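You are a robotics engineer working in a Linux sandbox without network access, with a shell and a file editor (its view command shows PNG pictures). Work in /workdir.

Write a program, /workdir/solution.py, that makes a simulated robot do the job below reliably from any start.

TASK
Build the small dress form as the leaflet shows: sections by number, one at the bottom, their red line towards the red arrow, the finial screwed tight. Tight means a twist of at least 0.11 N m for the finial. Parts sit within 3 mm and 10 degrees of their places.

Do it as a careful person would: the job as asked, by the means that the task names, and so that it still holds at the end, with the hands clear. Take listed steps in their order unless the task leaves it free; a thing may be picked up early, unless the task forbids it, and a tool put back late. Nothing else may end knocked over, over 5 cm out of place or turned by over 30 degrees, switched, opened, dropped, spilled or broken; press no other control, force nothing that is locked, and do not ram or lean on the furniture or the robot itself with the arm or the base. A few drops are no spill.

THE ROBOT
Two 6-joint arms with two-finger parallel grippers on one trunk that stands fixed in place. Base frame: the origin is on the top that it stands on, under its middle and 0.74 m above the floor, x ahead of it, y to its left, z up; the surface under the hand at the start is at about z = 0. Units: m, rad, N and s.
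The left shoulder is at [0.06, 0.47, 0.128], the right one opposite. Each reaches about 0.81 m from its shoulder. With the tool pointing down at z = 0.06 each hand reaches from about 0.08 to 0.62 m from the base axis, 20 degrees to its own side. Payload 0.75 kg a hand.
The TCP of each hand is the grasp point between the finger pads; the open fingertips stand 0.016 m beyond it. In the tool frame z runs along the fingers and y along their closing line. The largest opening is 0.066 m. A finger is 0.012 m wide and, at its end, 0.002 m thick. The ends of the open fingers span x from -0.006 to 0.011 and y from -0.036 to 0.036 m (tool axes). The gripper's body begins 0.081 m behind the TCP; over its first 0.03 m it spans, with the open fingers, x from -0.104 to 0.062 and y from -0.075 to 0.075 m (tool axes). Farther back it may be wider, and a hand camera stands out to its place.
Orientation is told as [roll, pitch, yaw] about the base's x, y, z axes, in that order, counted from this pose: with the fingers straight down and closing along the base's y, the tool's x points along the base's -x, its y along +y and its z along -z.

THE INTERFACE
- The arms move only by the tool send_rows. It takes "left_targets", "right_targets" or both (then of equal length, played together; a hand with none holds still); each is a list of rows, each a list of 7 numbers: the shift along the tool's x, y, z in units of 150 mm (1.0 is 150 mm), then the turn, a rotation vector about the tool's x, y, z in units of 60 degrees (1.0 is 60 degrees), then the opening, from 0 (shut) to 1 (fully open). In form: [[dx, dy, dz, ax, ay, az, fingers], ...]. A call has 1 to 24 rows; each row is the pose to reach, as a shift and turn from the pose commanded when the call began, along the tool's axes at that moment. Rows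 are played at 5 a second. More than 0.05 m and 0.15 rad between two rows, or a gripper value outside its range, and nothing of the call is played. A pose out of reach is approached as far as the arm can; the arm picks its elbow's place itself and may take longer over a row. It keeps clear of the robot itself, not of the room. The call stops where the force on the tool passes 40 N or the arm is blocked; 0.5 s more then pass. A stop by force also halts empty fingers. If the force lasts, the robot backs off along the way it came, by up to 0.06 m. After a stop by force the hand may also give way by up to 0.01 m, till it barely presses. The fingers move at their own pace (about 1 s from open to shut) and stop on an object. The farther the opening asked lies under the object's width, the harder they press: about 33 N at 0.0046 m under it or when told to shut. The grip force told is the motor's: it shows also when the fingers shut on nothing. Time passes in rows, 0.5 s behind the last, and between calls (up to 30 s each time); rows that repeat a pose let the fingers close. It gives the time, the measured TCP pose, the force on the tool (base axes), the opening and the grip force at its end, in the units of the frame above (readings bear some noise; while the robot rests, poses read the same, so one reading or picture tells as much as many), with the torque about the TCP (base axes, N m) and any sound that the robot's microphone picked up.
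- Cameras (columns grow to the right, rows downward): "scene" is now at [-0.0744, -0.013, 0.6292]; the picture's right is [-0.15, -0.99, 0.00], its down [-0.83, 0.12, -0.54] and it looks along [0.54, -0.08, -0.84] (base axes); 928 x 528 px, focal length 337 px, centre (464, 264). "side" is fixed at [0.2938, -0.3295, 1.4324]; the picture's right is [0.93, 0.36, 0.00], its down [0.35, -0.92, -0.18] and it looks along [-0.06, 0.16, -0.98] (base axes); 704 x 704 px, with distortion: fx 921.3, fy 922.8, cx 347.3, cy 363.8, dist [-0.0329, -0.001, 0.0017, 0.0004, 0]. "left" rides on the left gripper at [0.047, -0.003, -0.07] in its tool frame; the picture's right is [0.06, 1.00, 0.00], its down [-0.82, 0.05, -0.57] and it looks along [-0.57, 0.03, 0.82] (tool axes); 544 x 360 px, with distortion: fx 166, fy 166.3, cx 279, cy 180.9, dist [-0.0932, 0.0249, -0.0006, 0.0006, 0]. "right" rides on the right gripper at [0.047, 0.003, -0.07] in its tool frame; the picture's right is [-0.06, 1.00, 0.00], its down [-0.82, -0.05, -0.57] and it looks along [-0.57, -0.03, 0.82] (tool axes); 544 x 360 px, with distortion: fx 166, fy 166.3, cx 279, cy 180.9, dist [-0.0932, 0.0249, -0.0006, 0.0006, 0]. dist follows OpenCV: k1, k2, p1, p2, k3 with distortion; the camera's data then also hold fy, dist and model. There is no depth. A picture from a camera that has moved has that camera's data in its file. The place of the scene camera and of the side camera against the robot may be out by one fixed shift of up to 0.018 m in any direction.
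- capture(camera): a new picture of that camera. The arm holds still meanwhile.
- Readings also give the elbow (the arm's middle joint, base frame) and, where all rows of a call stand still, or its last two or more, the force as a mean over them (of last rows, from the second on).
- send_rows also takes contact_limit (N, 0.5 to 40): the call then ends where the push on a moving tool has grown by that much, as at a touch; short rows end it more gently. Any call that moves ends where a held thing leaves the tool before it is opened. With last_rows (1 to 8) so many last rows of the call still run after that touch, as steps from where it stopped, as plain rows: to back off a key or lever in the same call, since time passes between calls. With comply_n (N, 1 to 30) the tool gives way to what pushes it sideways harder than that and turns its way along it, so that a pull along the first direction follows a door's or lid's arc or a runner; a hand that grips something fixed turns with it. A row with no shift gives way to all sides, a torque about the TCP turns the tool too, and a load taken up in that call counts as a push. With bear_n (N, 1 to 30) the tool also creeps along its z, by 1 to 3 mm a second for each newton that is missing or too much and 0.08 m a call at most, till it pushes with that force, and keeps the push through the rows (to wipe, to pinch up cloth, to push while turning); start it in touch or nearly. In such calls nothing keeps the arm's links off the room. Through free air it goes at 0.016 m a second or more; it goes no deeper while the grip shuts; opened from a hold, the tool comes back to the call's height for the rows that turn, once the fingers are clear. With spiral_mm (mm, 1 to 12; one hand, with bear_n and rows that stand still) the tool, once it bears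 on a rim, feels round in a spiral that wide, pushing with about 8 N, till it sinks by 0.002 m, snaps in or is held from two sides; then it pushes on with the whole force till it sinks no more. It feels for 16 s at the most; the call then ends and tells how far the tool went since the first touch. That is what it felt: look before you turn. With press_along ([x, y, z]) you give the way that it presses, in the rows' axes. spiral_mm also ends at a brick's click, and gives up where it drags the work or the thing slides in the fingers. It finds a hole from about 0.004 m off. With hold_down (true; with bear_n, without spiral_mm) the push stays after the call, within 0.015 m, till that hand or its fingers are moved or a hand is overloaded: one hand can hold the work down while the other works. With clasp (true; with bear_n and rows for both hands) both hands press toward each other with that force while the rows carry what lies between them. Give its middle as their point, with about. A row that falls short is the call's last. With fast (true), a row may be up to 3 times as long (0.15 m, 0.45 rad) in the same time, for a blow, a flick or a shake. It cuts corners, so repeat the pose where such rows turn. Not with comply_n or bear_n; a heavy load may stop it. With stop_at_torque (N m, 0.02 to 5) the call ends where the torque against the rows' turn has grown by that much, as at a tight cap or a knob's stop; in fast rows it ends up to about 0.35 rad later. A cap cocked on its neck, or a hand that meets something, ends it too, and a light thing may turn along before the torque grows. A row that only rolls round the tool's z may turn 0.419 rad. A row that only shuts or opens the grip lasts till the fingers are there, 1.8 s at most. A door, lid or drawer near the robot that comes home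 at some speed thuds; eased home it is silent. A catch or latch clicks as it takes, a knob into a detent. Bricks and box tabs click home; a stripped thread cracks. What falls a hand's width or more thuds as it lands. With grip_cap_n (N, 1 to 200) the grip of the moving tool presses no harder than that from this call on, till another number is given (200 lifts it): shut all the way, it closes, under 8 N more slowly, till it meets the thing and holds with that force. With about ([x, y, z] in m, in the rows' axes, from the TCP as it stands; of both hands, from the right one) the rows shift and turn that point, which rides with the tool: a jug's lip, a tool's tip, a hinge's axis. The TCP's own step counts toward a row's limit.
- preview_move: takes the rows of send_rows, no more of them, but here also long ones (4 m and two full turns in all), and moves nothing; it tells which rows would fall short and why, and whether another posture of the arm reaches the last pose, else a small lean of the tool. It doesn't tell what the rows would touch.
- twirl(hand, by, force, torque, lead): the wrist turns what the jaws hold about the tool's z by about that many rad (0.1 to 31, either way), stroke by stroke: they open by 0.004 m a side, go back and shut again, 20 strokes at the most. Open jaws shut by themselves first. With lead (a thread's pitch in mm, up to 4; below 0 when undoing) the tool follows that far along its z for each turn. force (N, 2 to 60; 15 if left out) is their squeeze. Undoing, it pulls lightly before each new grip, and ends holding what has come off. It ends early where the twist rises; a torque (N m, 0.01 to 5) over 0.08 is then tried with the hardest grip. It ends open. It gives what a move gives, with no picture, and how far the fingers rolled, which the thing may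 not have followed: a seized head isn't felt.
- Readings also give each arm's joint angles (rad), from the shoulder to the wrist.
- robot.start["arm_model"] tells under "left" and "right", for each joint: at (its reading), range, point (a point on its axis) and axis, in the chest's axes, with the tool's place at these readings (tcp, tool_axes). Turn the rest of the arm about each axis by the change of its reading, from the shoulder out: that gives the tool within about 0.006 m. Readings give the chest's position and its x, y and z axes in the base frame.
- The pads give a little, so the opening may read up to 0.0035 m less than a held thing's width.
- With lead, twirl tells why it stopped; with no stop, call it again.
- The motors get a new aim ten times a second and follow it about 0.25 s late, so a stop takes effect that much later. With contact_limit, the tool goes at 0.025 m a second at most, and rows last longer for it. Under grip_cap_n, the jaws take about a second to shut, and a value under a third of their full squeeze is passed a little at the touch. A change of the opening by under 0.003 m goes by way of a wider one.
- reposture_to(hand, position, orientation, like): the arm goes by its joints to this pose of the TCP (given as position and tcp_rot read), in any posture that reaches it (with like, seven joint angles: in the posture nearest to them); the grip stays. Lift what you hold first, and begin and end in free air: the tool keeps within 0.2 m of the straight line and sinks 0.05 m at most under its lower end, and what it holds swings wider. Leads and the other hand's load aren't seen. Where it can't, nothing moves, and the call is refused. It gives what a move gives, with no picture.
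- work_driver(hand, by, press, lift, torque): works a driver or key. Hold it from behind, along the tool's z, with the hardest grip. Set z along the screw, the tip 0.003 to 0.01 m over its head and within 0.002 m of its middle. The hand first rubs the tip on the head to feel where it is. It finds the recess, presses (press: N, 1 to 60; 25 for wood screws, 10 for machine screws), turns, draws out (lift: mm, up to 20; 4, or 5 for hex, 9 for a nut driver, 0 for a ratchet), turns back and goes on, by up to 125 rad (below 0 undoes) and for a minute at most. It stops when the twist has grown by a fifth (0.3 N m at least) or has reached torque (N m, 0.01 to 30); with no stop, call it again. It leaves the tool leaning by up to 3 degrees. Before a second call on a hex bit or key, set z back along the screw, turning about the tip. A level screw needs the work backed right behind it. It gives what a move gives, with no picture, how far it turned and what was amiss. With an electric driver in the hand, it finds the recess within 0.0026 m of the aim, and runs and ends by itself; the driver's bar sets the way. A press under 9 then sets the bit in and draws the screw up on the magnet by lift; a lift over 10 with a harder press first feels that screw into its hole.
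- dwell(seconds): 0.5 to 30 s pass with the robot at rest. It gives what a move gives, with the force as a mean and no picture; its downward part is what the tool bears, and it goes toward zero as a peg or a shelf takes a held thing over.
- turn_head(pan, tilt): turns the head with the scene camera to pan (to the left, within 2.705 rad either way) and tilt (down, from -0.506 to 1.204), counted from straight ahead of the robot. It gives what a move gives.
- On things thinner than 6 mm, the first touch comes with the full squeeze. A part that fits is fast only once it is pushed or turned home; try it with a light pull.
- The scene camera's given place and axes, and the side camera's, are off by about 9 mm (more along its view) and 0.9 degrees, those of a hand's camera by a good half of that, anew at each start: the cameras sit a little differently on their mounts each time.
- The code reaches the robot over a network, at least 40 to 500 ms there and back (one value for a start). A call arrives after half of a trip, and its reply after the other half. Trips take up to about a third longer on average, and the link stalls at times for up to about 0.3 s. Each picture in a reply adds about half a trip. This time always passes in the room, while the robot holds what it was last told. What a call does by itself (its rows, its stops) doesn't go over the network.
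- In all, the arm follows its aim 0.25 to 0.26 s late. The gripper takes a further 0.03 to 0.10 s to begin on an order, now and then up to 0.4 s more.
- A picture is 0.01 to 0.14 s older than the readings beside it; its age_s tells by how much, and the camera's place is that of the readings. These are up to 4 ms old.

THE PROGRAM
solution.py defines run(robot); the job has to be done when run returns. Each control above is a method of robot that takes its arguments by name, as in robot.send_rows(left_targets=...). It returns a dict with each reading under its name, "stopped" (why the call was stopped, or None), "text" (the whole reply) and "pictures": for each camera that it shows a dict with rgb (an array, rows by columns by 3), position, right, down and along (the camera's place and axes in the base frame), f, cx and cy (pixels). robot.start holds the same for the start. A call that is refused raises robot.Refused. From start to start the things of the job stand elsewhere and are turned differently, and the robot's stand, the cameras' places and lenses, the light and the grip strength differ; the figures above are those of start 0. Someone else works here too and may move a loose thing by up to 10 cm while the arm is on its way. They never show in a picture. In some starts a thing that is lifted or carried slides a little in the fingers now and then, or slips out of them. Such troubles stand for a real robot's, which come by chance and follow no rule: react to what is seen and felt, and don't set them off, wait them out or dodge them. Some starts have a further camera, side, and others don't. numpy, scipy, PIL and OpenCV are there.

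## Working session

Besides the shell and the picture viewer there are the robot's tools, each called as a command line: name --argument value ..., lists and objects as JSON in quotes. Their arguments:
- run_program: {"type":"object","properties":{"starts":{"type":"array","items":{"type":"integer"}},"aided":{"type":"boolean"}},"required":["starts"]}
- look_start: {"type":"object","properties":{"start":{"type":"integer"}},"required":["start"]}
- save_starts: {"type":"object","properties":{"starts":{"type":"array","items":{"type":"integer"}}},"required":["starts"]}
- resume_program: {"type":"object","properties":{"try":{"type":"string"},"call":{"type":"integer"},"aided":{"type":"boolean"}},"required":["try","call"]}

Start 0 reads:
clock: 0.0
left_position: [0.3205, 0.1468, 0.2216]
left_tcp_rot: [0.012, 0.009, -0.005]
left_force: [0.8, 0.3, 0.9]
left_torque: [0.01, 0.01, -0.01]
left_finger_gap: 0.0659
left_gripper_force: 0.1
left_joint angles: [0.892, 0.201, 0.0, 1.332, 0.0, 1.623, 0.887]
left_elbow: [0.1342, 0.378, 0.4099]
right_position: [0.3252, -0.1374, 0.2674]
right_tcp_rot: [-0.012, 0.009, 0.005]
right_force: [0.0, 0.2, -0.1]
right_torque: [-0.04, 0.04, 0.01]
right_finger_gap: 0.0659
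right_gripper_force: 0.1
right_joint angles: [0.897, 0.262, 0.0, 1.091, 0.0, 1.803, 0.892]
right_elbow: [0.145, -0.3639, 0.402]
chest position: [0.0002, 0.0, 0.128]
chest axes: [[1.0, 0.0004, 0.0], [-0.0004, 1.0, 0.0], [0.0, 0.0, 1.0]]
head pan, tilt: [-0.15, 0.997]
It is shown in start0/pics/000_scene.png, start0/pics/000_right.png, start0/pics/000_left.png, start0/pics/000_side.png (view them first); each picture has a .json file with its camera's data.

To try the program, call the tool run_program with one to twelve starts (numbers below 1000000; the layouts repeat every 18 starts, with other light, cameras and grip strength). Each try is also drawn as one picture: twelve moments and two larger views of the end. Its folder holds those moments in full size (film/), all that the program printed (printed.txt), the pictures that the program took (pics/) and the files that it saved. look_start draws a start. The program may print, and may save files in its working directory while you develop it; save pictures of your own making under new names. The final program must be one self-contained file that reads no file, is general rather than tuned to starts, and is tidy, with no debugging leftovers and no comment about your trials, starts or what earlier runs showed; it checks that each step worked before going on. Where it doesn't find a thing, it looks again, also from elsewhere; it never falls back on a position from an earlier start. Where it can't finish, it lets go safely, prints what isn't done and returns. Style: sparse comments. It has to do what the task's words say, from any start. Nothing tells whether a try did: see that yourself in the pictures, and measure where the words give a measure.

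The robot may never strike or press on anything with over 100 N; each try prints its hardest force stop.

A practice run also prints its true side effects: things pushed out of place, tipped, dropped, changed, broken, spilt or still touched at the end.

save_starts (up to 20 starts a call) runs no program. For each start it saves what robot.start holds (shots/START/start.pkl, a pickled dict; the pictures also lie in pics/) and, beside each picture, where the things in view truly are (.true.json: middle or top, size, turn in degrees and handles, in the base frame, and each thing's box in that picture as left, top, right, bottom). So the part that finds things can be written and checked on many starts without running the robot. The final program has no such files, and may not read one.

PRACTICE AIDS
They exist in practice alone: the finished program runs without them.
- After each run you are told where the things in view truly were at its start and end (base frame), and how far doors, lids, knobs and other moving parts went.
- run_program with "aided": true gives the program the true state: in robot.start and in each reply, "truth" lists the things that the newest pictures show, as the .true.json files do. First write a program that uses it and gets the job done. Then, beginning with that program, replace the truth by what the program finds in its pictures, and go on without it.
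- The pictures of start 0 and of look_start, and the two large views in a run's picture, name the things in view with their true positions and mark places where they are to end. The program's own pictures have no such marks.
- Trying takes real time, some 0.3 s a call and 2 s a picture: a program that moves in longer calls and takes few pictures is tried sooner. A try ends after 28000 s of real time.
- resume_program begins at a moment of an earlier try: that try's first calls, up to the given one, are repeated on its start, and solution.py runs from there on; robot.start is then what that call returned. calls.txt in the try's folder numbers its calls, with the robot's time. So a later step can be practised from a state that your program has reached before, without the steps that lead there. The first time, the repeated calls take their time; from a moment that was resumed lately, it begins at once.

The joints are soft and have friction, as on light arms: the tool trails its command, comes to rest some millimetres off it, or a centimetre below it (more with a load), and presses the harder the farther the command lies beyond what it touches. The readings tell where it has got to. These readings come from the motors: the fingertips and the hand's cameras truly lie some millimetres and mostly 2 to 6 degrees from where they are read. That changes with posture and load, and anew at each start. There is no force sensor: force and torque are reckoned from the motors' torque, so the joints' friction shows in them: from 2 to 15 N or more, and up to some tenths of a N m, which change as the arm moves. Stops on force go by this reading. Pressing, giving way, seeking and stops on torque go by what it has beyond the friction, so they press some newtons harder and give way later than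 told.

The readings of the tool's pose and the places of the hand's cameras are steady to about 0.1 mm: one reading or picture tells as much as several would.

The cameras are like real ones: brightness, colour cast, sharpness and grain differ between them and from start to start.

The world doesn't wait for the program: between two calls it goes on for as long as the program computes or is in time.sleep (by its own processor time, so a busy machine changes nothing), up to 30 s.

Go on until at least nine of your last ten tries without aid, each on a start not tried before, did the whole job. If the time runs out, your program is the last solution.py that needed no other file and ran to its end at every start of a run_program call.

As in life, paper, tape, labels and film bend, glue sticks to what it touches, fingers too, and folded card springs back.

```bash
cd /workdir; ls -laR . | head -50; cat start0/pics/*.json; nproc; free -g; python3 -c "import cv2,scipy,numpy,sys;print(cv2.__version__,scipy.__version__,numpy.__version__,sys.version)"
```

```text
.:
total 16
drwxr-xr-x  4 agent agent 4096 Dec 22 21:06 .
drwxr-xr-x 22 root  root  4096 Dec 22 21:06 ..
drwxr-xr-x  2 agent agent 4096 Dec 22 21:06 pics
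drwxr-xr-x  3 agent agent 4096 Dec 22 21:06 start0

./pics:
total 8
drwxr-xr-x 2 agent agent 4096 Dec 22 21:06 .
drwxr-xr-x 4 agent agent 4096 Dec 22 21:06 ..

./start0:
total 12
drwxr-xr-x 3 agent agent 4096 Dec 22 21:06 .
drwxr-xr-x 4 agent agent 4096 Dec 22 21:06 ..
drwxr-xr-x 2 agent agent 4096 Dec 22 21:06 pics

./start0/pics:
total 1944
drwxr-xr-x 2 agent agent   4096 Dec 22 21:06 .
drwxr-xr-x 3 agent agent   4096 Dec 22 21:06 ..
-rw-r--r-- 1 agent agent    275 Jan  1  1970 000_left.json
-rw-r--r-- 1 agent agent 313327 Jan  1  1970 000_left.png
-rw-r--r-- 1 agent agent    276 Jan  1  1970 000_right.json
-rw-r--r-- 1 agent agent 325562 Jan  1  1970 000_right.png
-rw-r--r-- 1 agent agent    200 Jan  1  1970 000_scene.json
-rw-r--r-- 1 agent agent 716164 Jan  1  1970 000_scene.png
-rw-r--r-- 1 agent agent    275 Jan  1  1970 000_side.json
-rw-r--r-- 1 agent agent 603658 Jan  1  1970 000_side.png
{"position": [0.2732, 0.1432, 0.2912], "right": [-0.054, 0.9984, 0.0127], "down": [0.8223, 0.0373, 0.5679], "along": [0.5665, 0.0411, -0.823], "f": 166.0, "cx": 279.0, "cy": 180.9, "fy": 166.3, "dist": [-0.0932, 0.0249, -0.0006, 0.0006, 0], "model": "radial", "age_s": 0.025}{"position": [0.2786, -0.1349, 0.3377], "right": [0.0549, 0.9984, -0.012], "down": [0.8221, -0.0383, 0.568], "along": [0.5665, -0.041, -0.823], "f": 166.0, "cx": 279.0, "cy": 180.9, "fy": 166.3, "dist": [-0.0932, 0.0249, -0.0006, 0.0006, 0], "model": "radial", "age_s": 0.051}{"position": [-0.0744, -0.013, 0.6292], "right": [-0.1487, -0.9889, 0.0], "down": [-0.8301, 0.1248, -0.5434], "along": [0.5374, -0.0808, -0.8395], "f": 336.9, "cx": 464.0, "cy": 264.0, "age_s": 0.045}{"position": [0.2938, -0.3295, 1.4324], "right": [0.9333, 0.359, 0.0], "down": [0.3535, -0.9189, -0.1753], "along": [-0.0629, 0.1636, -0.9845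], "f": 921.3, "cx": 347.3, "cy": 363.8, "fy": 922.8, "dist": [-0.0329, -0.001, 0.0017, 0.0004, 0], "model": "radial", "age_s": 0.093}2
               total        used        free      shared  buff/cache   available
Mem:               3           0           3           0           0           3
Swap:              0           0           0
4.12.0 1.16.1 2.3.5 3.13.15 (main, Aug  5 2026, 12:25:43) [GCC 15.3.0]
```

View /workdir/start0/pics/000_scene.png

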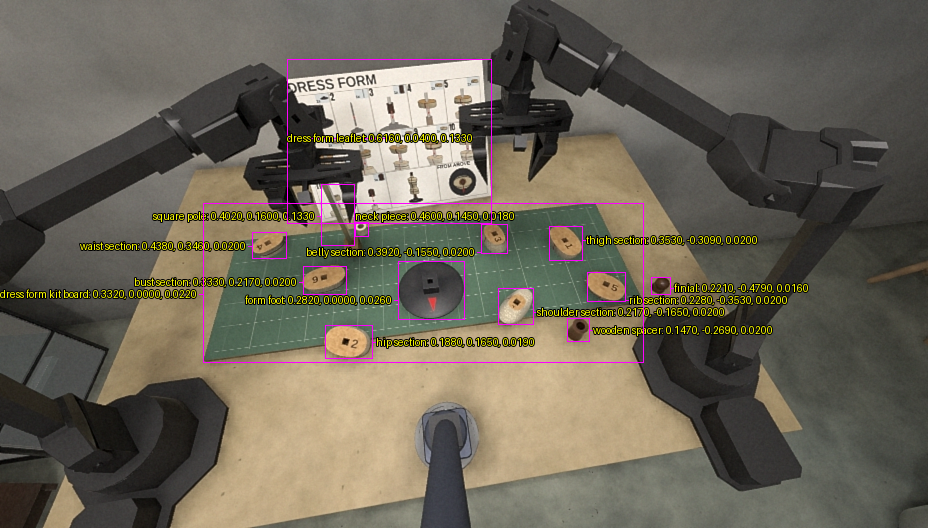

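View /workdir/start0/pics/000_side.png

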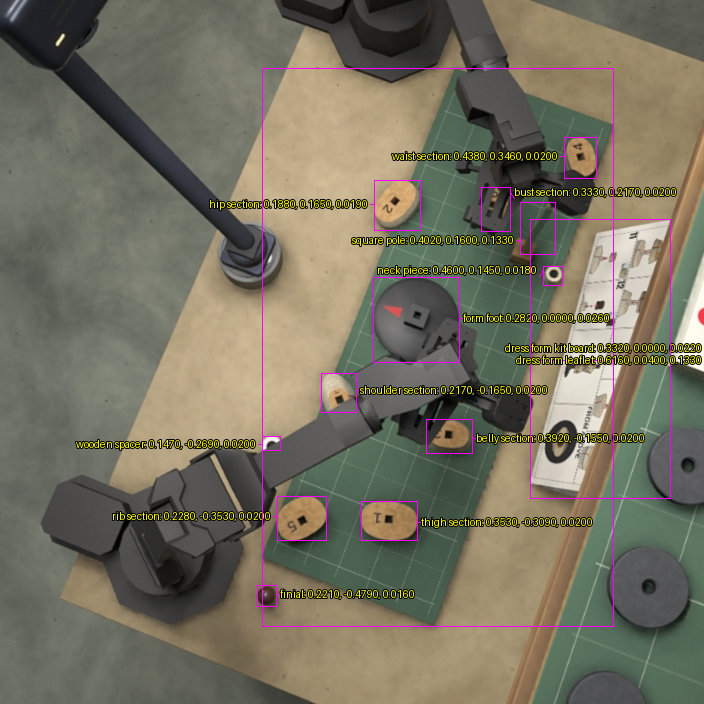

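View /workdir/start0/pics/000_left.png

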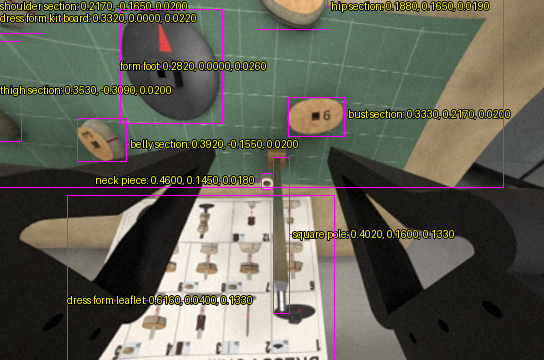

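View /workdir/start0/pics/000_right.png

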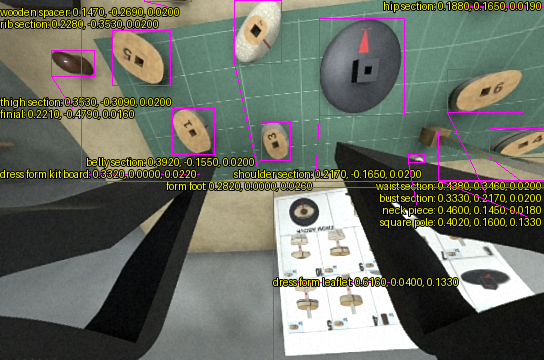

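save_starts --starts '[0,1,2,3,4,5,6,7,8,9,10,11,12,13,14,15,16,17]'

```text
shots/0: start.pkl, pics/000_scene.true.json, pics/000_right.true.json, pics/000_left.true.json, pics/000_side.true.json
shots/1: start.pkl, pics/000_scene.true.json, pics/000_right.true.json, pics/000_left.true.json, pics/000_side.true.json
shots/2: start.pkl, pics/000_scene.true.json, pics/000_right.true.json, pics/000_left.true.json, pics/000_side.true.json
shots/3: start.pkl, pics/000_scene.true.json, pics/000_right.true.json, pics/000_left.true.json, pics/000_side.true.json
shots/4: start.pkl, pics/000_scene.true.json, pics/000_right.true.json, pics/000_left.true.json, pics/000_side.true.json
shots/5: start.pkl, pics/000_scene.true.json, pics/000_right.true.json, pics/000_left.true.json, pics/000_side.true.json
shots/6: start.pkl, pics/000_scene.true.json, pics/000_right.true.json, pics/000_left.true.json, pics/000_side.true.json
shots/7: start.pkl, pics/000_scene.true.json, pics/000_right.true.json, pics/000_left.true.json, pics/000_side.true.json
shots/8: start.pkl, pics/000_scene.true.json, pics/000_right.true.json, pics/000_left.true.json, pics/000_side.true.json
shots/9: start.pkl, pics/000_scene.true.json, pics/000_right.true.json, pics/000_left.true.json, pics/000_side.true.json
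shots/10: start.pkl, pics/000_scene.true.json, pics/000_right.true.json, pics/000_left.true.json, pics/000_side.true.json
shots/11: start.pkl, pics/000_scene.true.json, pics/000_right.true.json, pics/000_left.true.json, pics/000_side.true.json
shots/12: start.pkl, pics/000_scene.true.json, pics/000_right.true.json, pics/000_left.true.json, pics/000_side.true.json
shots/13: start.pkl, pics/000_scene.true.json, pics/000_right.true.json, pics/000_left.true.json, pics/000_side.true.json
shots/14: start.pkl, pics/000_scene.true.json, pics/000_right.true.json, pics/000_left.true.json, pics/000_side.true.json
shots/15: start.pkl, pics/000_scene.true.json, pics/000_right.true.json, pics/000_left.true.json, pics/000_side.true.json
shots/16: start.pkl, pics/000_scene.true.json, pics/000_right.true.json, pics/000_left.true.json, pics/000_side.true.json
shots/17: start.pkl, pics/000_scene.true.json, pics/000_right.true.json, pics/000_left.true.json, pics/000_side.true.json
```

```bash
cd /workdir; ls shots/0 shots/0/pics; cat shots/0/pics/000_scene.true.json; echo; python3 -c "
import pickle
d=pickle.load(open('shots/0/start.pkl','rb'))
for k,v in d.items():
    if k=='pictures':
        for c,p in v.items(): print(c,{a:(b.shape if hasattr(b,'shape') else b) for a,b in p.items()})
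    else: print(k,':',v)
"
```

```text
shots/0:
pics
start.pkl

shots/0/pics:
000_left.json
000_left.png
000_left.true.json
000_right.json
000_right.png
000_right.true.json
000_scene.json
000_scene.png
000_scene.true.json
000_side.json
000_side.png
000_side.true.json
{"time_s": 0.0, "things": [{"name": "wooden spacer", "centre": [0.147, -0.269, 0.02], "size": [0.03, 0.03, 0.04], "yaw": -94.0, "tilt": 0, "foot_top_z": [0.0, 0.04], "box": [567, 318, 589, 341]}, {"name": "thigh section", "centre": [0.353, -0.309, 0.02], "size": [0.085, 0.057, 0.022], "yaw": -165.0, "tilt": 0, "foot_top_z": [0.009, 0.031], "box": [549, 226, 582, 260]}, {"name": "hip section", "centre": [0.188, 0.165, 0.019], "size": [0.085, 0.057, 0.022], "yaw": -109.0, "tilt": 16, "foot_top_z": [-0.003, 0.041], "box": [325, 325, 372, 358]}, {"name": "belly section", "centre": [0.392, -0.155, 0.02], "size": [0.077, 0.052, 0.022], "yaw": -165.0, "tilt": 0, "foot_top_z": [0.009, 0.031], "box": [481, 224, 507, 253]}, {"name": "waist section", "centre": [0.438, 0.346, 0.02], "size": [0.066, 0.044, 0.022], "yaw": 123.0, "tilt": 0, "foot_top_z": [0.009, 0.031], "box": [252, 232, 286, 258]}, {"name": "rib section", "centre": [0.228, -0.353, 0.02], "size": [0.077, 0.057, 0.022], "yaw": -130.0, "tilt": 0, "foot_top_z": [0.009, 0.031], "box": [587, 272, 625, 301]}, {"name": "bust section", "centre": [0.333, 0.217, 0.02], "size": [0.085, 0.058, 0.022], "yaw": 100.0, "tilt": 0, "foot_top_z": [0.009, 0.031], "box": [303, 266, 346, 294]}, {"name": "shoulder section", "centre": [0.217, -0.165, 0.02], "size": [0.09, 0.051, 0.022], "yaw": 132.0, "tilt": 0, "foot_top_z": [0.009, 0.031], "box": [498, 288, 533, 324]}, {"name": "neck piece", "centre": [0.46, 0.145, 0.018], "size": [0.027, 0.027, 0.018], "yaw": -14.0, "tilt": 0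, "foot_top_z": [0.009, 0.027], "box": [355, 222, 368, 236]}, {"name": "square pole", "centre": [0.402, 0.16, 0.133], "size": [0.01, 0.01, 0.247], "yaw": -90.0, "tilt": 0, "foot_top_z": [0.009, 0.256], "box": [321, 184, 354, 245]}, {"name": "finial", "centre": [0.221, -0.479, 0.016], "size": [0.027, 0.027, 0.032], "yaw": 179.0, "tilt": 0, "foot_top_z": [0.0, 0.032], "box": [651, 277, 670, 294]}, {"name": "form foot", "centre": [0.282, 0.0, 0.026], "size": [0.136, 0.136, 0.034], "yaw": -90.0, "tilt": 0, "foot_top_z": [0.009, 0.043], "box": [398, 261, 464, 319]}, {"name": "dress form kit board", "centre": [0.332, 0.0, 0.022], "size": [0.86, 0.28, 0.044], "yaw": -90.0, "tilt": 0, "foot_top_z": [0.0, 0.044], "box": [203, 203, 643, 362]}, {"name": "dress form leaflet", "centre": [0.616, 0.04, 0.133], "size": [0.42, 0.193, 0.265], "yaw": -86.0, "tilt": 0, "foot_top_z": [0.0, 0.265], "box": [287, 59, 491, 223]}]}
stopped : None
text : clock: 0.0
left_position: [0.3205, 0.1468, 0.2216]
left_tcp_rot: [0.012, 0.009, -0.005]
left_force: [0.8, 0.3, 0.9]
left_torque: [0.01, 0.01, -0.01]
left_finger_gap: 0.0659
left_gripper_force: 0.1
left_joint angles: [0.892, 0.201, 0.0, 1.332, 0.0, 1.623, 0.887]
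left_elbow: [0.1342, 0.378, 0.4099]
right_position: [0.3252, -0.1374, 0.2674]
right_tcp_rot: [-0.012, 0.009, 0.005]
right_force: [0.0, 0.2, -0.1]
right_torque: [-0.04, 0.04, 0.01]
right_finger_gap: 0.0659
right_gripper_force: 0.1
right_joint angles: [0.897, 0.262, 0.0, 1.091, 0.0, 1.803, 0.892]
right_elbow: [0.145, -0.3639, 0.402]
chest position: [0.0002, 0.0, 0.128]
chest axes: [[1.0, 0.0004, 0.0], [-0.0004, 1.0, 0.0], [0.0, 0.0, 1.0]]
head pan, tilt: [-0.15, 0.997]
clock : 0.0
left_position : [0.3205, 0.1468, 0.2216]
left_tcp_rot : [0.012, 0.009, -0.005]
left_force : [0.8, 0.3, 0.9]
left_torque : [0.01, 0.01, -0.01]
left_finger_gap : 0.0659
left_gripper_force : 0.1
left_joint angles : [0.892, 0.201, 0.0, 1.332, 0.0, 1.623, 0.887]
left_elbow : [0.1342, 0.378, 0.4099]
right_position : [0.3252, -0.1374, 0.2674]
right_tcp_rot : [-0.012, 0.009, 0.005]
right_force : [0.0, 0.2, -0.1]
right_torque : [-0.04, 0.04, 0.01]
right_finger_gap : 0.0659
right_gripper_force : 0.1
right_joint angles : [0.897, 0.262, 0.0, 1.091, 0.0, 1.803, 0.892]
right_elbow : [0.145, -0.3639, 0.402]
chest position : [0.0002, 0.0, 0.128]
chest axes : [[1.0, 0.0004, 0.0], [-0.0004, 1.0, 0.0], [0.0, 0.0, 1.0]]
head pan, tilt : [-0.15, 0.997]
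scene {'position': (3,), 'right': (3,), 'down': (3,), 'along': (3,), 'f': 336.9, 'cx': 464.0, 'cy': 264.0, 'age_s': 0.045, 'rgb': (528, 928, 3)}
right {'position': (3,), 'right': (3,), 'down': (3,), 'along': (3,), 'f': 166.0, 'cx': 279.0, 'cy': 180.9, 'fy': 166.3, 'dist': (5,), 'model': 'radial', 'age_s': 0.051, 'rgb': (360, 544, 3)}
left {'position': (3,), 'right': (3,), 'down': (3,), 'along': (3,), 'f': 166.0, 'cx': 279.0, 'cy': 180.9, 'fy': 166.3, 'dist': (5,), 'model': 'radial', 'age_s': 0.025, 'rgb': (360, 544, 3)}
side {'position': (3,), 'right': (3,), 'down': (3,), 'along': (3,), 'f': 921.3, 'cx': 347.3, 'cy': 363.8, 'fy': 922.8, 'dist': (5,), 'model': 'radial', 'age_s': 0.093, 'rgb': (704, 704, 3)}
arm_model : {'left': {'at': [0.89256, 0.20124, 0.0, 1.33238, 0.00017, 1.62298, 0.8868], 'range': [[-3.05433, 3.05433], [-1.81514, 1.22173], [0.0, 0.0], [0.03491, 3.10669], [-3.05433, 3.05433], [-1.8326, 2.19911], [-3.05433, 3.05433]], 'point': [[0.06, 0.47, -0.048], [0.06, 0.47, 0.0], [0.06, 0.47, 0.0], [0.1342, 0.3779, 0.2821], [0.2596, 0.2222, 0.2895], [0.3223, 0.1444, 0.2932], [0.3213, 0.1456, 0.1885]], 'axis': [[0.0, 0.0, -1.0], [0.7787, 0.6274, 0.0], [0.0, 0.0, 0.0], [0.7787, 0.6274, 0.0], [-0.6269, 0.7782, -0.0372], [0.7787, 0.6274, -0.0001], [0.0095, -0.0115, 0.9999]], 'slides': [False, False, False, False, False, False, False], 'tcp': [0.3205, 0.1467, 0.0935], 'tool_axes': [[-1.0, 0.005, 0.0087], [0.0051, 0.9999, 0.0115], [-0.0087, 0.0115, -0.9999]]}, 'right': {'at': [0.89745, 0.26267, 0.0, 1.09031, 0.0, 1.8038, 0.89117], 'range': [[-3.05433, 3.05433], [-1.81514, 1.22173], [0.0, 0.0], [0.03491, 3.10669], [-3.05433, 3.05433], [-1.8326, 2.19911], [-3.05433, 3.05433]], 'point': [[0.06, -0.47, -0.048], [0.06, -0.47, 0.0], [0.06, -0.47, 0.0], [0.1444, -0.3641, 0.2743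], [0.2662, -0.2115, 0.3175], [0.3271, -0.1352, 0.3391], [0.3261, -0.1364, 0.2344]], 'axis': [[0.0, 0.0, 1.0], [-0.7818, 0.6236, 0.0], [0.0, 0.0, 0.0], [-0.7818, 0.6236, 0.0], [0.6088, 0.7633, 0.2162], [-0.7818, 0.6236, 0.0001], [-0.0095, -0.0118, -0.9999]], 'slides': [False, False, False, False, False, False, False], 'tcp': [0.3253, -0.1375, 0.1394], 'tool_axes': [[-0.9999, -0.0055, 0.0088], [-0.0056, 0.9999, -0.0117], [-0.0087, -0.0117, -0.9999]]}}
```

```bash
cd /workdir; python3 -c "
import json,pickle,glob
for s in range(18):
    T={}
    for f in glob.glob(f'shots/{s}/pics/*.true.json'):
        for t in json.load(open(f))['things']: T[t['name']]=t
    d=pickle.load(open(f'shots/{s}/start.pkl','rb'))
    print('---',s,list(d['pictures']),d['left_position'],d['right_position'],d['chest position'],d['chest axes'][0],d['head pan, tilt'],d['pictures']['scene']['position'],d['pictures']['scene']['f'],d['pictures']['left']['f'],d['pictures']['left']['rgb'].shape)
    for n in sorted(T):
        t=T[n]; print('  %-22s'%n,t['centre'],t['size'],t['yaw'],t['tilt'],t['foot_top_z'],{k:v for k,v in t.items() if k not in('name','centre','size','yaw','tilt','foot_top_z','box')} or '')
" > all.txt; head -90 all.txt; grep -e '---' all.txt
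```

```text
--- 0 ['scene', 'right', 'left', 'side'] [0.3205, 0.1468, 0.2216] [0.3252, -0.1374, 0.2674] [0.0002, 0.0, 0.128] [1.0, 0.0004, 0.0] [-0.15, 0.997] [-0.0744 -0.013   0.6292] 336.9 166.0 (360, 544, 3)
  belly section          [0.392, -0.155, 0.02] [0.077, 0.052, 0.022] -165.0 0 [0.009, 0.031] 
  bust section           [0.333, 0.217, 0.02] [0.085, 0.058, 0.022] 100.0 0 [0.009, 0.031] 
  dress form kit board   [0.332, 0.0, 0.022] [0.86, 0.28, 0.044] -90.0 0 [0.0, 0.044] 
  dress form leaflet     [0.616, 0.04, 0.133] [0.42, 0.193, 0.265] -86.0 0 [0.0, 0.265] 
  finial                 [0.221, -0.479, 0.016] [0.027, 0.027, 0.032] 179.0 0 [0.0, 0.032] 
  form foot              [0.282, 0.0, 0.026] [0.136, 0.136, 0.034] -90.0 0 [0.009, 0.043] 
  hip section            [0.188, 0.165, 0.019] [0.085, 0.057, 0.022] -109.0 16 [-0.003, 0.041] 
  neck piece             [0.46, 0.145, 0.018] [0.027, 0.027, 0.018] -14.0 0 [0.009, 0.027] 
  rib section            [0.228, -0.353, 0.02] [0.077, 0.057, 0.022] -130.0 0 [0.009, 0.031] 
  shoulder section       [0.217, -0.165, 0.02] [0.09, 0.051, 0.022] 132.0 0 [0.009, 0.031] 
  square pole            [0.402, 0.16, 0.133] [0.01, 0.01, 0.247] -90.0 0 [0.009, 0.256] 
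  thigh section          [0.353, -0.309, 0.02] [0.085, 0.057, 0.022] -165.0 0 [0.009, 0.031] 
  waist section          [0.438, 0.346, 0.02] [0.066, 0.044, 0.022] 123.0 0 [0.009, 0.031] 
  wooden spacer          [0.147, -0.269, 0.02] [0.03, 0.03, 0.04] -94.0 0 [0.0, 0.04] 
--- 1 ['scene', 'right', 'left', 'side'] [0.31, 0.2806, 0.3205] [0.2885, -0.0147, 0.2193] [-0.0001, -0.0001, 0.1279] [1.0, 0.0004, 0.0] [0.295, 1.065] [-0.0831  0.0233  0.6234] 328.2 166.0 (360, 544, 3)
  belly section          [0.301, -0.154, 0.02] [0.077, 0.052, 0.022] -121.0 0 [0.009, 0.031] 
  bust section           [0.136, 0.314, 0.019] [0.085, 0.058, 0.022] 145.0 12 [-0.003, 0.041] 
  dress form kit board   [0.282, 0.05, 0.022] [0.86, 0.28, 0.044] -90.0 0 [0.0, 0.044] 
  dress form leaflet     [0.565, 0.159, 0.133] [0.42, 0.193, 0.265] -92.0 0 [0.0, 0.265] 
  finial                 [0.373, -0.379, 0.025] [0.027, 0.027, 0.032] -52.0 0 [0.009, 0.041] 
  form foot              [0.232, 0.05, 0.026] [0.136, 0.136, 0.034] -90.0 0 [0.009, 0.043] 
  hip section            [0.242, 0.19, 0.02] [0.085, 0.057, 0.022] -36.0 0 [0.009, 0.031] 
  neck piece             [0.264, 0.357, 0.018] [0.027, 0.027, 0.018] -175.0 0 [0.009, 0.027] 
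  rib section            [0.138, -0.234, 0.019] [0.077, 0.057, 0.022] -145.0 18 [-0.006, 0.044] 
  shoulder section       [0.163, -0.117, 0.02] [0.09, 0.051, 0.022] 139.0 0 [0.009, 0.031] 
  square pole            [0.352, 0.21, 0.133] [0.01, 0.01, 0.247] -90.0 0 [0.009, 0.256] 
  thigh section          [0.297, -0.266, 0.02] [0.085, 0.057, 0.022] 78.0 0 [0.009, 0.031] 
  waist section          [0.322, 0.302, 0.02] [0.066, 0.044, 0.022] 179.0 0 [0.009, 0.031] 
  wooden spacer          [0.449, -0.227, 0.015] [0.03, 0.03, 0.04] 92.0 90 [-0.005, 0.035] 
--- 2 ['scene', 'right', 'left', 'side'] [0.2894, 0.2034, 0.3007] [0.2794, -0.0735, 0.2705] [0.0001, -0.0002, 0.1279] [1.0, 0.0, 0.0] [-0.183, 0.925] [-0.069  -0.0168  0.6355] 376.5 166.0 (360, 544, 3)
  belly section          [0.344, -0.133, 0.02] [0.077, 0.052, 0.022] -60.0 0 [0.009, 0.031] 
  bust section           [0.166, 0.272, 0.016] [0.085, 0.058, 0.022] -179.0 8 [-0.001, 0.033] 
  dress form kit board   [0.332, 0.0, 0.022] [0.86, 0.28, 0.044] -90.0 0 [0.0, 0.044] 
  dress form leaflet     [0.6, 0.028, 0.133] [0.42, 0.193, 0.265] -86.0 0 [0.0, 0.265] 
  finial                 [0.503, -0.324, 0.013] [0.027, 0.027, 0.032] 88.0 91 [0.0, 0.027] 
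  form foot              [0.282, 0.0, 0.026] [0.136, 0.136, 0.034] -90.0 0 [0.009, 0.043] 
  hip section            [0.292, 0.159, 0.02] [0.085, 0.057, 0.022] -56.0 0 [0.009, 0.031] 
  neck piece             [0.258, 0.273, 0.018] [0.027, 0.027, 0.018] -90.0 0 [0.009, 0.027] 
  rib section            [0.225, -0.3, 0.02] [0.077, 0.057, 0.022] 14.0 0 [0.009, 0.031] 
  shoulder section       [0.201, -0.134, 0.02] [0.09, 0.051, 0.022] 168.0 0 [0.009, 0.031] 
  square pole            [0.402, 0.16, 0.133] [0.01, 0.01, 0.247] -90.0 0 [0.009, 0.256] 
  thigh section          [0.325, -0.284, 0.02] [0.085, 0.057, 0.022] 101.0 0 [0.009, 0.031] 
  waist section          [0.323, 0.303, 0.02] [0.066, 0.044, 0.022] -1.0 0 [0.009, 0.031] 
  wooden spacer          [0.455, -0.17, 0.029] [0.03, 0.03, 0.04] -73.0 0 [0.009, 0.049] 
--- 3 ['scene', 'right', 'left', 'side'] [0.3604, 0.2096, 0.2211] [0.3338, -0.113, 0.2201] [-0.0001, -0.0001, 0.128] [1.0, 0.0004, 0.0] [0.024, 0.909] [-0.0662  0.0023  0.6371] 370.4 166.0 (360, 544, 3)
  belly section          [0.437, -0.092, 0.02] [0.077, 0.052, 0.022] 69.0 0 [0.009, 0.031] 
  bust section           [0.242, 0.327, 0.02] [0.085, 0.058, 0.022] 26.0 0 [0.009, 0.031] 
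  dress form kit board   [0.332, 0.0, 0.022] [0.86, 0.28, 0.044] -90.0 0 [0.0, 0.044] 
  dress form leaflet     [0.606, -0.071, 0.133] [0.42, 0.193, 0.265] -91.0 0 [0.0, 0.265] 
  finial                 [0.412, -0.455, 0.014] [0.027, 0.027, 0.032] 0.0 90 [-0.001, 0.028] 
  form foot              [0.282, 0.0, 0.026] [0.136, 0.136, 0.034] -90.0 0 [0.009, 0.043] 
  hip section            [0.307, 0.157, 0.02] [0.085, 0.057, 0.022] -131.0 0 [0.009, 0.031] 
  neck piece             [0.167, 0.031, 0.009] [0.027, 0.027, 0.018] 3.0 0 [0.0, 0.018] 
  rib section            [0.238, -0.262, 0.02] [0.077, 0.057, 0.022] -164.0 0 [0.009, 0.031] 
  shoulder section       [0.255, -0.163, 0.02] [0.09, 0.051, 0.022] -38.0 0 [0.009, 0.031] 
  square pole            [0.402, 0.16, 0.133] [0.01, 0.01, 0.247] -90.0 0 [0.009, 0.256] 
  thigh section          [0.381, -0.203, 0.02] [0.085, 0.057, 0.022] 120.0 0 [0.009, 0.031] 
  waist section          [0.483, 0.303, 0.018] [0.066, 0.044, 0.022] -175.0 13 [-0.001, 0.036] 
  wooden spacer          [0.345, -0.291, 0.029] [0.03, 0.03, 0.04] -141.0 0 [0.009, 0.049] 
--- 4 ['scene', 'right', 'left', 'side'] [0.3648, 0.2695, 0.2444] [0.2861, -0.041, 0.252] [-0.0001, -0.0, 0.128] [1.0, 0.0004, 0.0] [0.042, 0.89] [-0.0645  0.0039  0.6389] 397.0 166.0 (360, 544, 3)
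  belly section          [0.403, -0.038, 0.02] [0.077, 0.052, 0.022] -68.0 0 [0.009, 0.031] 
  bust section           [0.347, 0.39, 0.02] [0.085, 0.058, 0.022] 21.0 0 [0.009, 0.031] 
  dress form kit board   [0.332, 0.0, 0.022] [0.86, 0.28, 0.044] -90.0 0 [0.0, 0.044] 
  dress form leaflet     [0.607, -0.019, 0.133] [0.42, 0.193, 0.265] -94.0 0 [0.0, 0.265] 
  finial                 [0.493, -0.321, 0.014] [0.027, 0.027, 0.032] 90.0 90 [-0.001, 0.029] 
  form foot              [0.282, 0.0, 0.026] [0.136, 0.136, 0.034] -90.0 0 [0.009, 0.043] 
  hip section            [0.242, 0.184, 0.02] [0.085, 0.057, 0.022] 10.0 0 [0.009, 0.031] 
  neck piece             [0.43, 0.387, 0.018] [0.027, 0.027, 0.018] -21.0 0 [0.009, 0.027] 
  rib section            [0.254, -0.277, 0.02] [0.077, 0.057, 0.022] 22.0 0 [0.009, 0.031] 
  shoulder section       [0.22, -0.163, 0.02] [0.09, 0.051, 0.022] 154.0 0 [0.009, 0.031] 
  square pole            [0.402, 0.16, 0.133] [0.01, 0.01, 0.247] -90.0 0 [0.009, 0.256] 
  thigh section          [0.391, -0.229, 0.02] [0.085, 0.057, 0.022] -99.0 0 [0.009, 0.031] 
  waist section          [0.386, 0.248, 0.02] [0.066, 0.044, 0.022] -96.0 0 [0.009, 0.031] 
  wooden spacer          [0.25, -0.413, 0.029] [0.03, 0.03, 0.04] -22.0 0 [0.009, 0.049] 
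--- 5 ['scene', 'right', 'left', 'side'] [0.337, 0.247, 0.2222] [0.3412, -0.0903, 0.2207] [0.0, -0.0, 0.128] [1.0, 0.0, 0.0] [-0.113, 1.119] [-0.0853 -0.0085  0.6192] 346.9 166.0 (360, 544, 3)
  belly section          [0.426, -0.191, 0.02] [0.077, 0.052, 0.022] 73.0 0 [0.009, 0.031] 
  bust section           [0.25, 0.342, 0.02] [0.085, 0.058, 0.022] 55.0 0 [0.009, 0.031] 
  dress form kit board   [0.332, 0.0, 0.022] [0.86, 0.28, 0.044] -90.0 0 [0.0, 0.044] 
  dress form leaflet     [0.614, 0.038, 0.133] [0.42, 0.193, 0.265] -89.0 0 [0.0, 0.265] 
  finial                 [0.415, -0.415, 0.025] [0.027, 0.027, 0.032] 149.0 0 [0.009, 0.041] 
  form foot              [0.282, 0.0, 0.026] [0.136, 0.136, 0.034] -90.0 0 [0.009, 0.043] 
  hip section            [0.283, 0.199, 0.02] [0.085, 0.057, 0.022] -153.0 0 [0.009, 0.031] 
  neck piece             [0.446, 0.333, 0.018] [0.027, 0.027, 0.018] 32.0 0 [0.009, 0.027] 
  rib section            [0.319, -0.305, 0.02] [0.077, 0.057, 0.022] -130.0 0 [0.009, 0.031] 
  shoulder section       [0.262, -0.155, 0.02] [0.09, 0.051, 0.022] -80.0 0 [0.009, 0.031] 
  square pole            [0.402, 0.16, 0.133] [0.01, 0.01, 0.247] -90.0 0 [0.009, 0.256] 
  thigh section          [0.483, -0.318, 0.018] [0.085, 0.057, 0.022] -175.0 11 [-0.001, 0.037] 
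  waist section          [0.397, 0.264, 0.02] [0.066, 0.044, 0.022] -35.0 0 [0.009, 0.031] 
  wooden spacer          [0.051, -0.248, 0.02] [0.03, 0.03, 0.04] -120.0 0 [0.0, 0.04] 
--- 0 ['scene', 'right', 'left', 'side'] [0.3205, 0.1468, 0.2216] [0.3252, -0.1374, 0.2674] [0.0002, 0.0, 0.128] [1.0, 0.0004, 0.0] [-0.15, 0.997] [-0.0744 -0.013   0.6292] 336.9 166.0 (360, 544, 3)
--- 1 ['scene', 'right', 'left', 'side'] [0.31, 0.2806, 0.3205] [0.2885, -0.0147, 0.2193] [-0.0001, -0.0001, 0.1279] [1.0, 0.0004, 0.0] [0.295, 1.065] [-0.0831  0.0233  0.6234] 328.2 166.0 (360, 544, 3)
--- 2 ['scene', 'right', 'left', 'side'] [0.2894, 0.2034, 0.3007] [0.2794, -0.0735, 0.2705] [0.0001, -0.0002, 0.1279] [1.0, 0.0, 0.0] [-0.183, 0.925] [-0.069  -0.0168  0.6355] 376.5 166.0 (360, 544, 3)
--- 3 ['scene', 'right', 'left', 'side'] [0.3604, 0.2096, 0.2211] [0.3338, -0.113, 0.2201] [-0.0001, -0.0001, 0.128] [1.0, 0.0004, 0.0] [0.024, 0.909] [-0.0662  0.0023  0.6371] 370.4 166.0 (360, 544, 3)
--- 4 ['scene', 'right', 'left', 'side'] [0.3648, 0.2695, 0.2444] [0.2861, -0.041, 0.252] [-0.0001, -0.0, 0.128] [1.0, 0.0004, 0.0] [0.042, 0.89] [-0.0645  0.0039  0.6389] 397.0 166.0 (360, 544, 3)
--- 5 ['scene', 'right', 'left', 'side'] [0.337, 0.247, 0.2222] [0.3412, -0.0903, 0.2207] [0.0, -0.0, 0.128] [1.0, 0.0, 0.0] [-0.113, 1.119] [-0.0853 -0.0085  0.6192] 346.9 166.0 (360, 544, 3)
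--- 6 ['scene', 'right', 'left', 'side'] [0.3344, 0.3247, 0.2976] [0.3513, -0.0347, 0.2192] [-0.0001, 0.0, 0.128] [1.0, 0.0, 0.0] [0.068, 0.922] [-0.0673  0.0063  0.6359] 437.0 166.0 (360, 544, 3)
--- 7 ['scene', 'right', 'left', 'side'] [0.3187, 0.1523, 0.2613] [0.3963, -0.4691, 0.2561] [0.0001, 0.0001, 0.1281] [1.0, 0.0, 0.0] [-0.379, 1.047] [-0.0837 -0.0304  0.625 ] 320.6 166.0 (360, 544, 3)
--- 8 ['scene', 'right', 'left', 'side'] [0.2919, 0.2997, 0.3288] [0.3951, -0.4695, 0.2035] [0.0002, -0.0001, 0.1282] [1.0, 0.0, 0.0] [0.084, 0.878] [-0.064   0.0081  0.64  ] 336.8 166.0 (360, 544, 3)
--- 9 ['scene', 'right', 'left', 'side'] [0.3448, 0.2359, 0.2217] [0.3482, -0.0543, 0.22] [0.0001, 0.0001, 0.1281] [1.0, 0.0004, 0.0] [-0.241, 1.157] [-0.0906 -0.0171  0.6164] 347.1 166.0 (360, 544, 3)
--- 10 ['scene', 'right', 'left', 'side'] [0.3237, 0.3155, 0.322] [0.2829, -0.0574, 0.2522] [-0.0, -0.0, 0.1279] [1.0, 0.0004, 0.0] [0.017, 0.836] [-0.0604  0.0017  0.6442] 408.6 166.0 (360, 544, 3)
--- 11 ['scene', 'right', 'left', 'side'] [0.2881, 0.2054, 0.2999] [0.3511, -0.04, 0.2195] [0.0001, 0.0001, 0.1279] [1.0, 0.0004, 0.0] [0.056, 0.986] [-0.0727  0.0049  0.6301] 344.4 166.0 (360, 544, 3)
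--- 12 ['scene', 'right', 'left', 'side'] [0.3756, 0.2355, 0.2212] [0.2782, -0.0756, 0.2537] [-0.0, 0.0001, 0.1279] [1.0, 0.0004, 0.0] [-0.026, 1.037] [-0.0771 -0.0022  0.6258] 376.9 166.0 (360, 544, 3)
--- 13 ['scene', 'right', 'left', 'side'] [0.3133, 0.2777, 0.319] [0.2872, -0.0229, 0.2197] [0.0001, -0.0001, 0.1279] [1.0, 0.0004, 0.0] [-0.227, 0.901] [-0.0679 -0.0213  0.6378] 391.5 166.0 (360, 544, 3)
--- 14 ['scene', 'right', 'left', 'side'] [0.2785, 0.2188, 0.3009] [0.2886, 0.0064, 0.2194] [0.0001, 0.0001, 0.1281] [1.0, 0.0004, 0.0] [0.086, 0.929] [-0.068   0.0077  0.6352] 411.1 166.0 (360, 544, 3)
--- 15 ['scene', 'right', 'left', 'side'] [0.3334, 0.1149, 0.2553] [0.3007, -0.1852, 0.2609] [-0.0, 0.0001, 0.1281] [1.0, 0.0004, 0.0] [-0.37, 1.087] [-0.087  -0.0284  0.6217] 339.1 166.0 (360, 544, 3)
--- 16 ['scene', 'right', 'left', 'side'] [0.2971, 0.1913, 0.297] [0.3245, -0.1365, 0.2207] [-0.0001, 0.0001, 0.128] [1.0, 0.0, 0.0] [-0.12, 1.025] [-0.0765 -0.0102  0.6268] 371.7 166.0 (360, 544, 3)
--- 17 ['scene', 'right', 'left', 'side'] [0.3328, 0.1158, 0.2687] [0.272, -0.095, 0.2667] [-0.0001, -0.0002, 0.1282] [1.0, 0.0004, 0.0] [-0.23, 0.944] [-0.0713 -0.0208  0.6338] 369.8 166.0 (360, 544, 3)
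```

```bash
cd /workdir; mkdir -p v; python3 -c "
import cv2,numpy as np
for k in range(3):
    ims=[cv2.imread(f'shots/{s}/pics/000_scene.png')[30:430,130:800] for s in range(6*k,6*k+6)]
    cv2.imwrite(f'v/m{k}.png',np.vstack([np.hstack(ims[i:i+2]) for i in (0,2,4)]))
"
```

```text
(no output)
```

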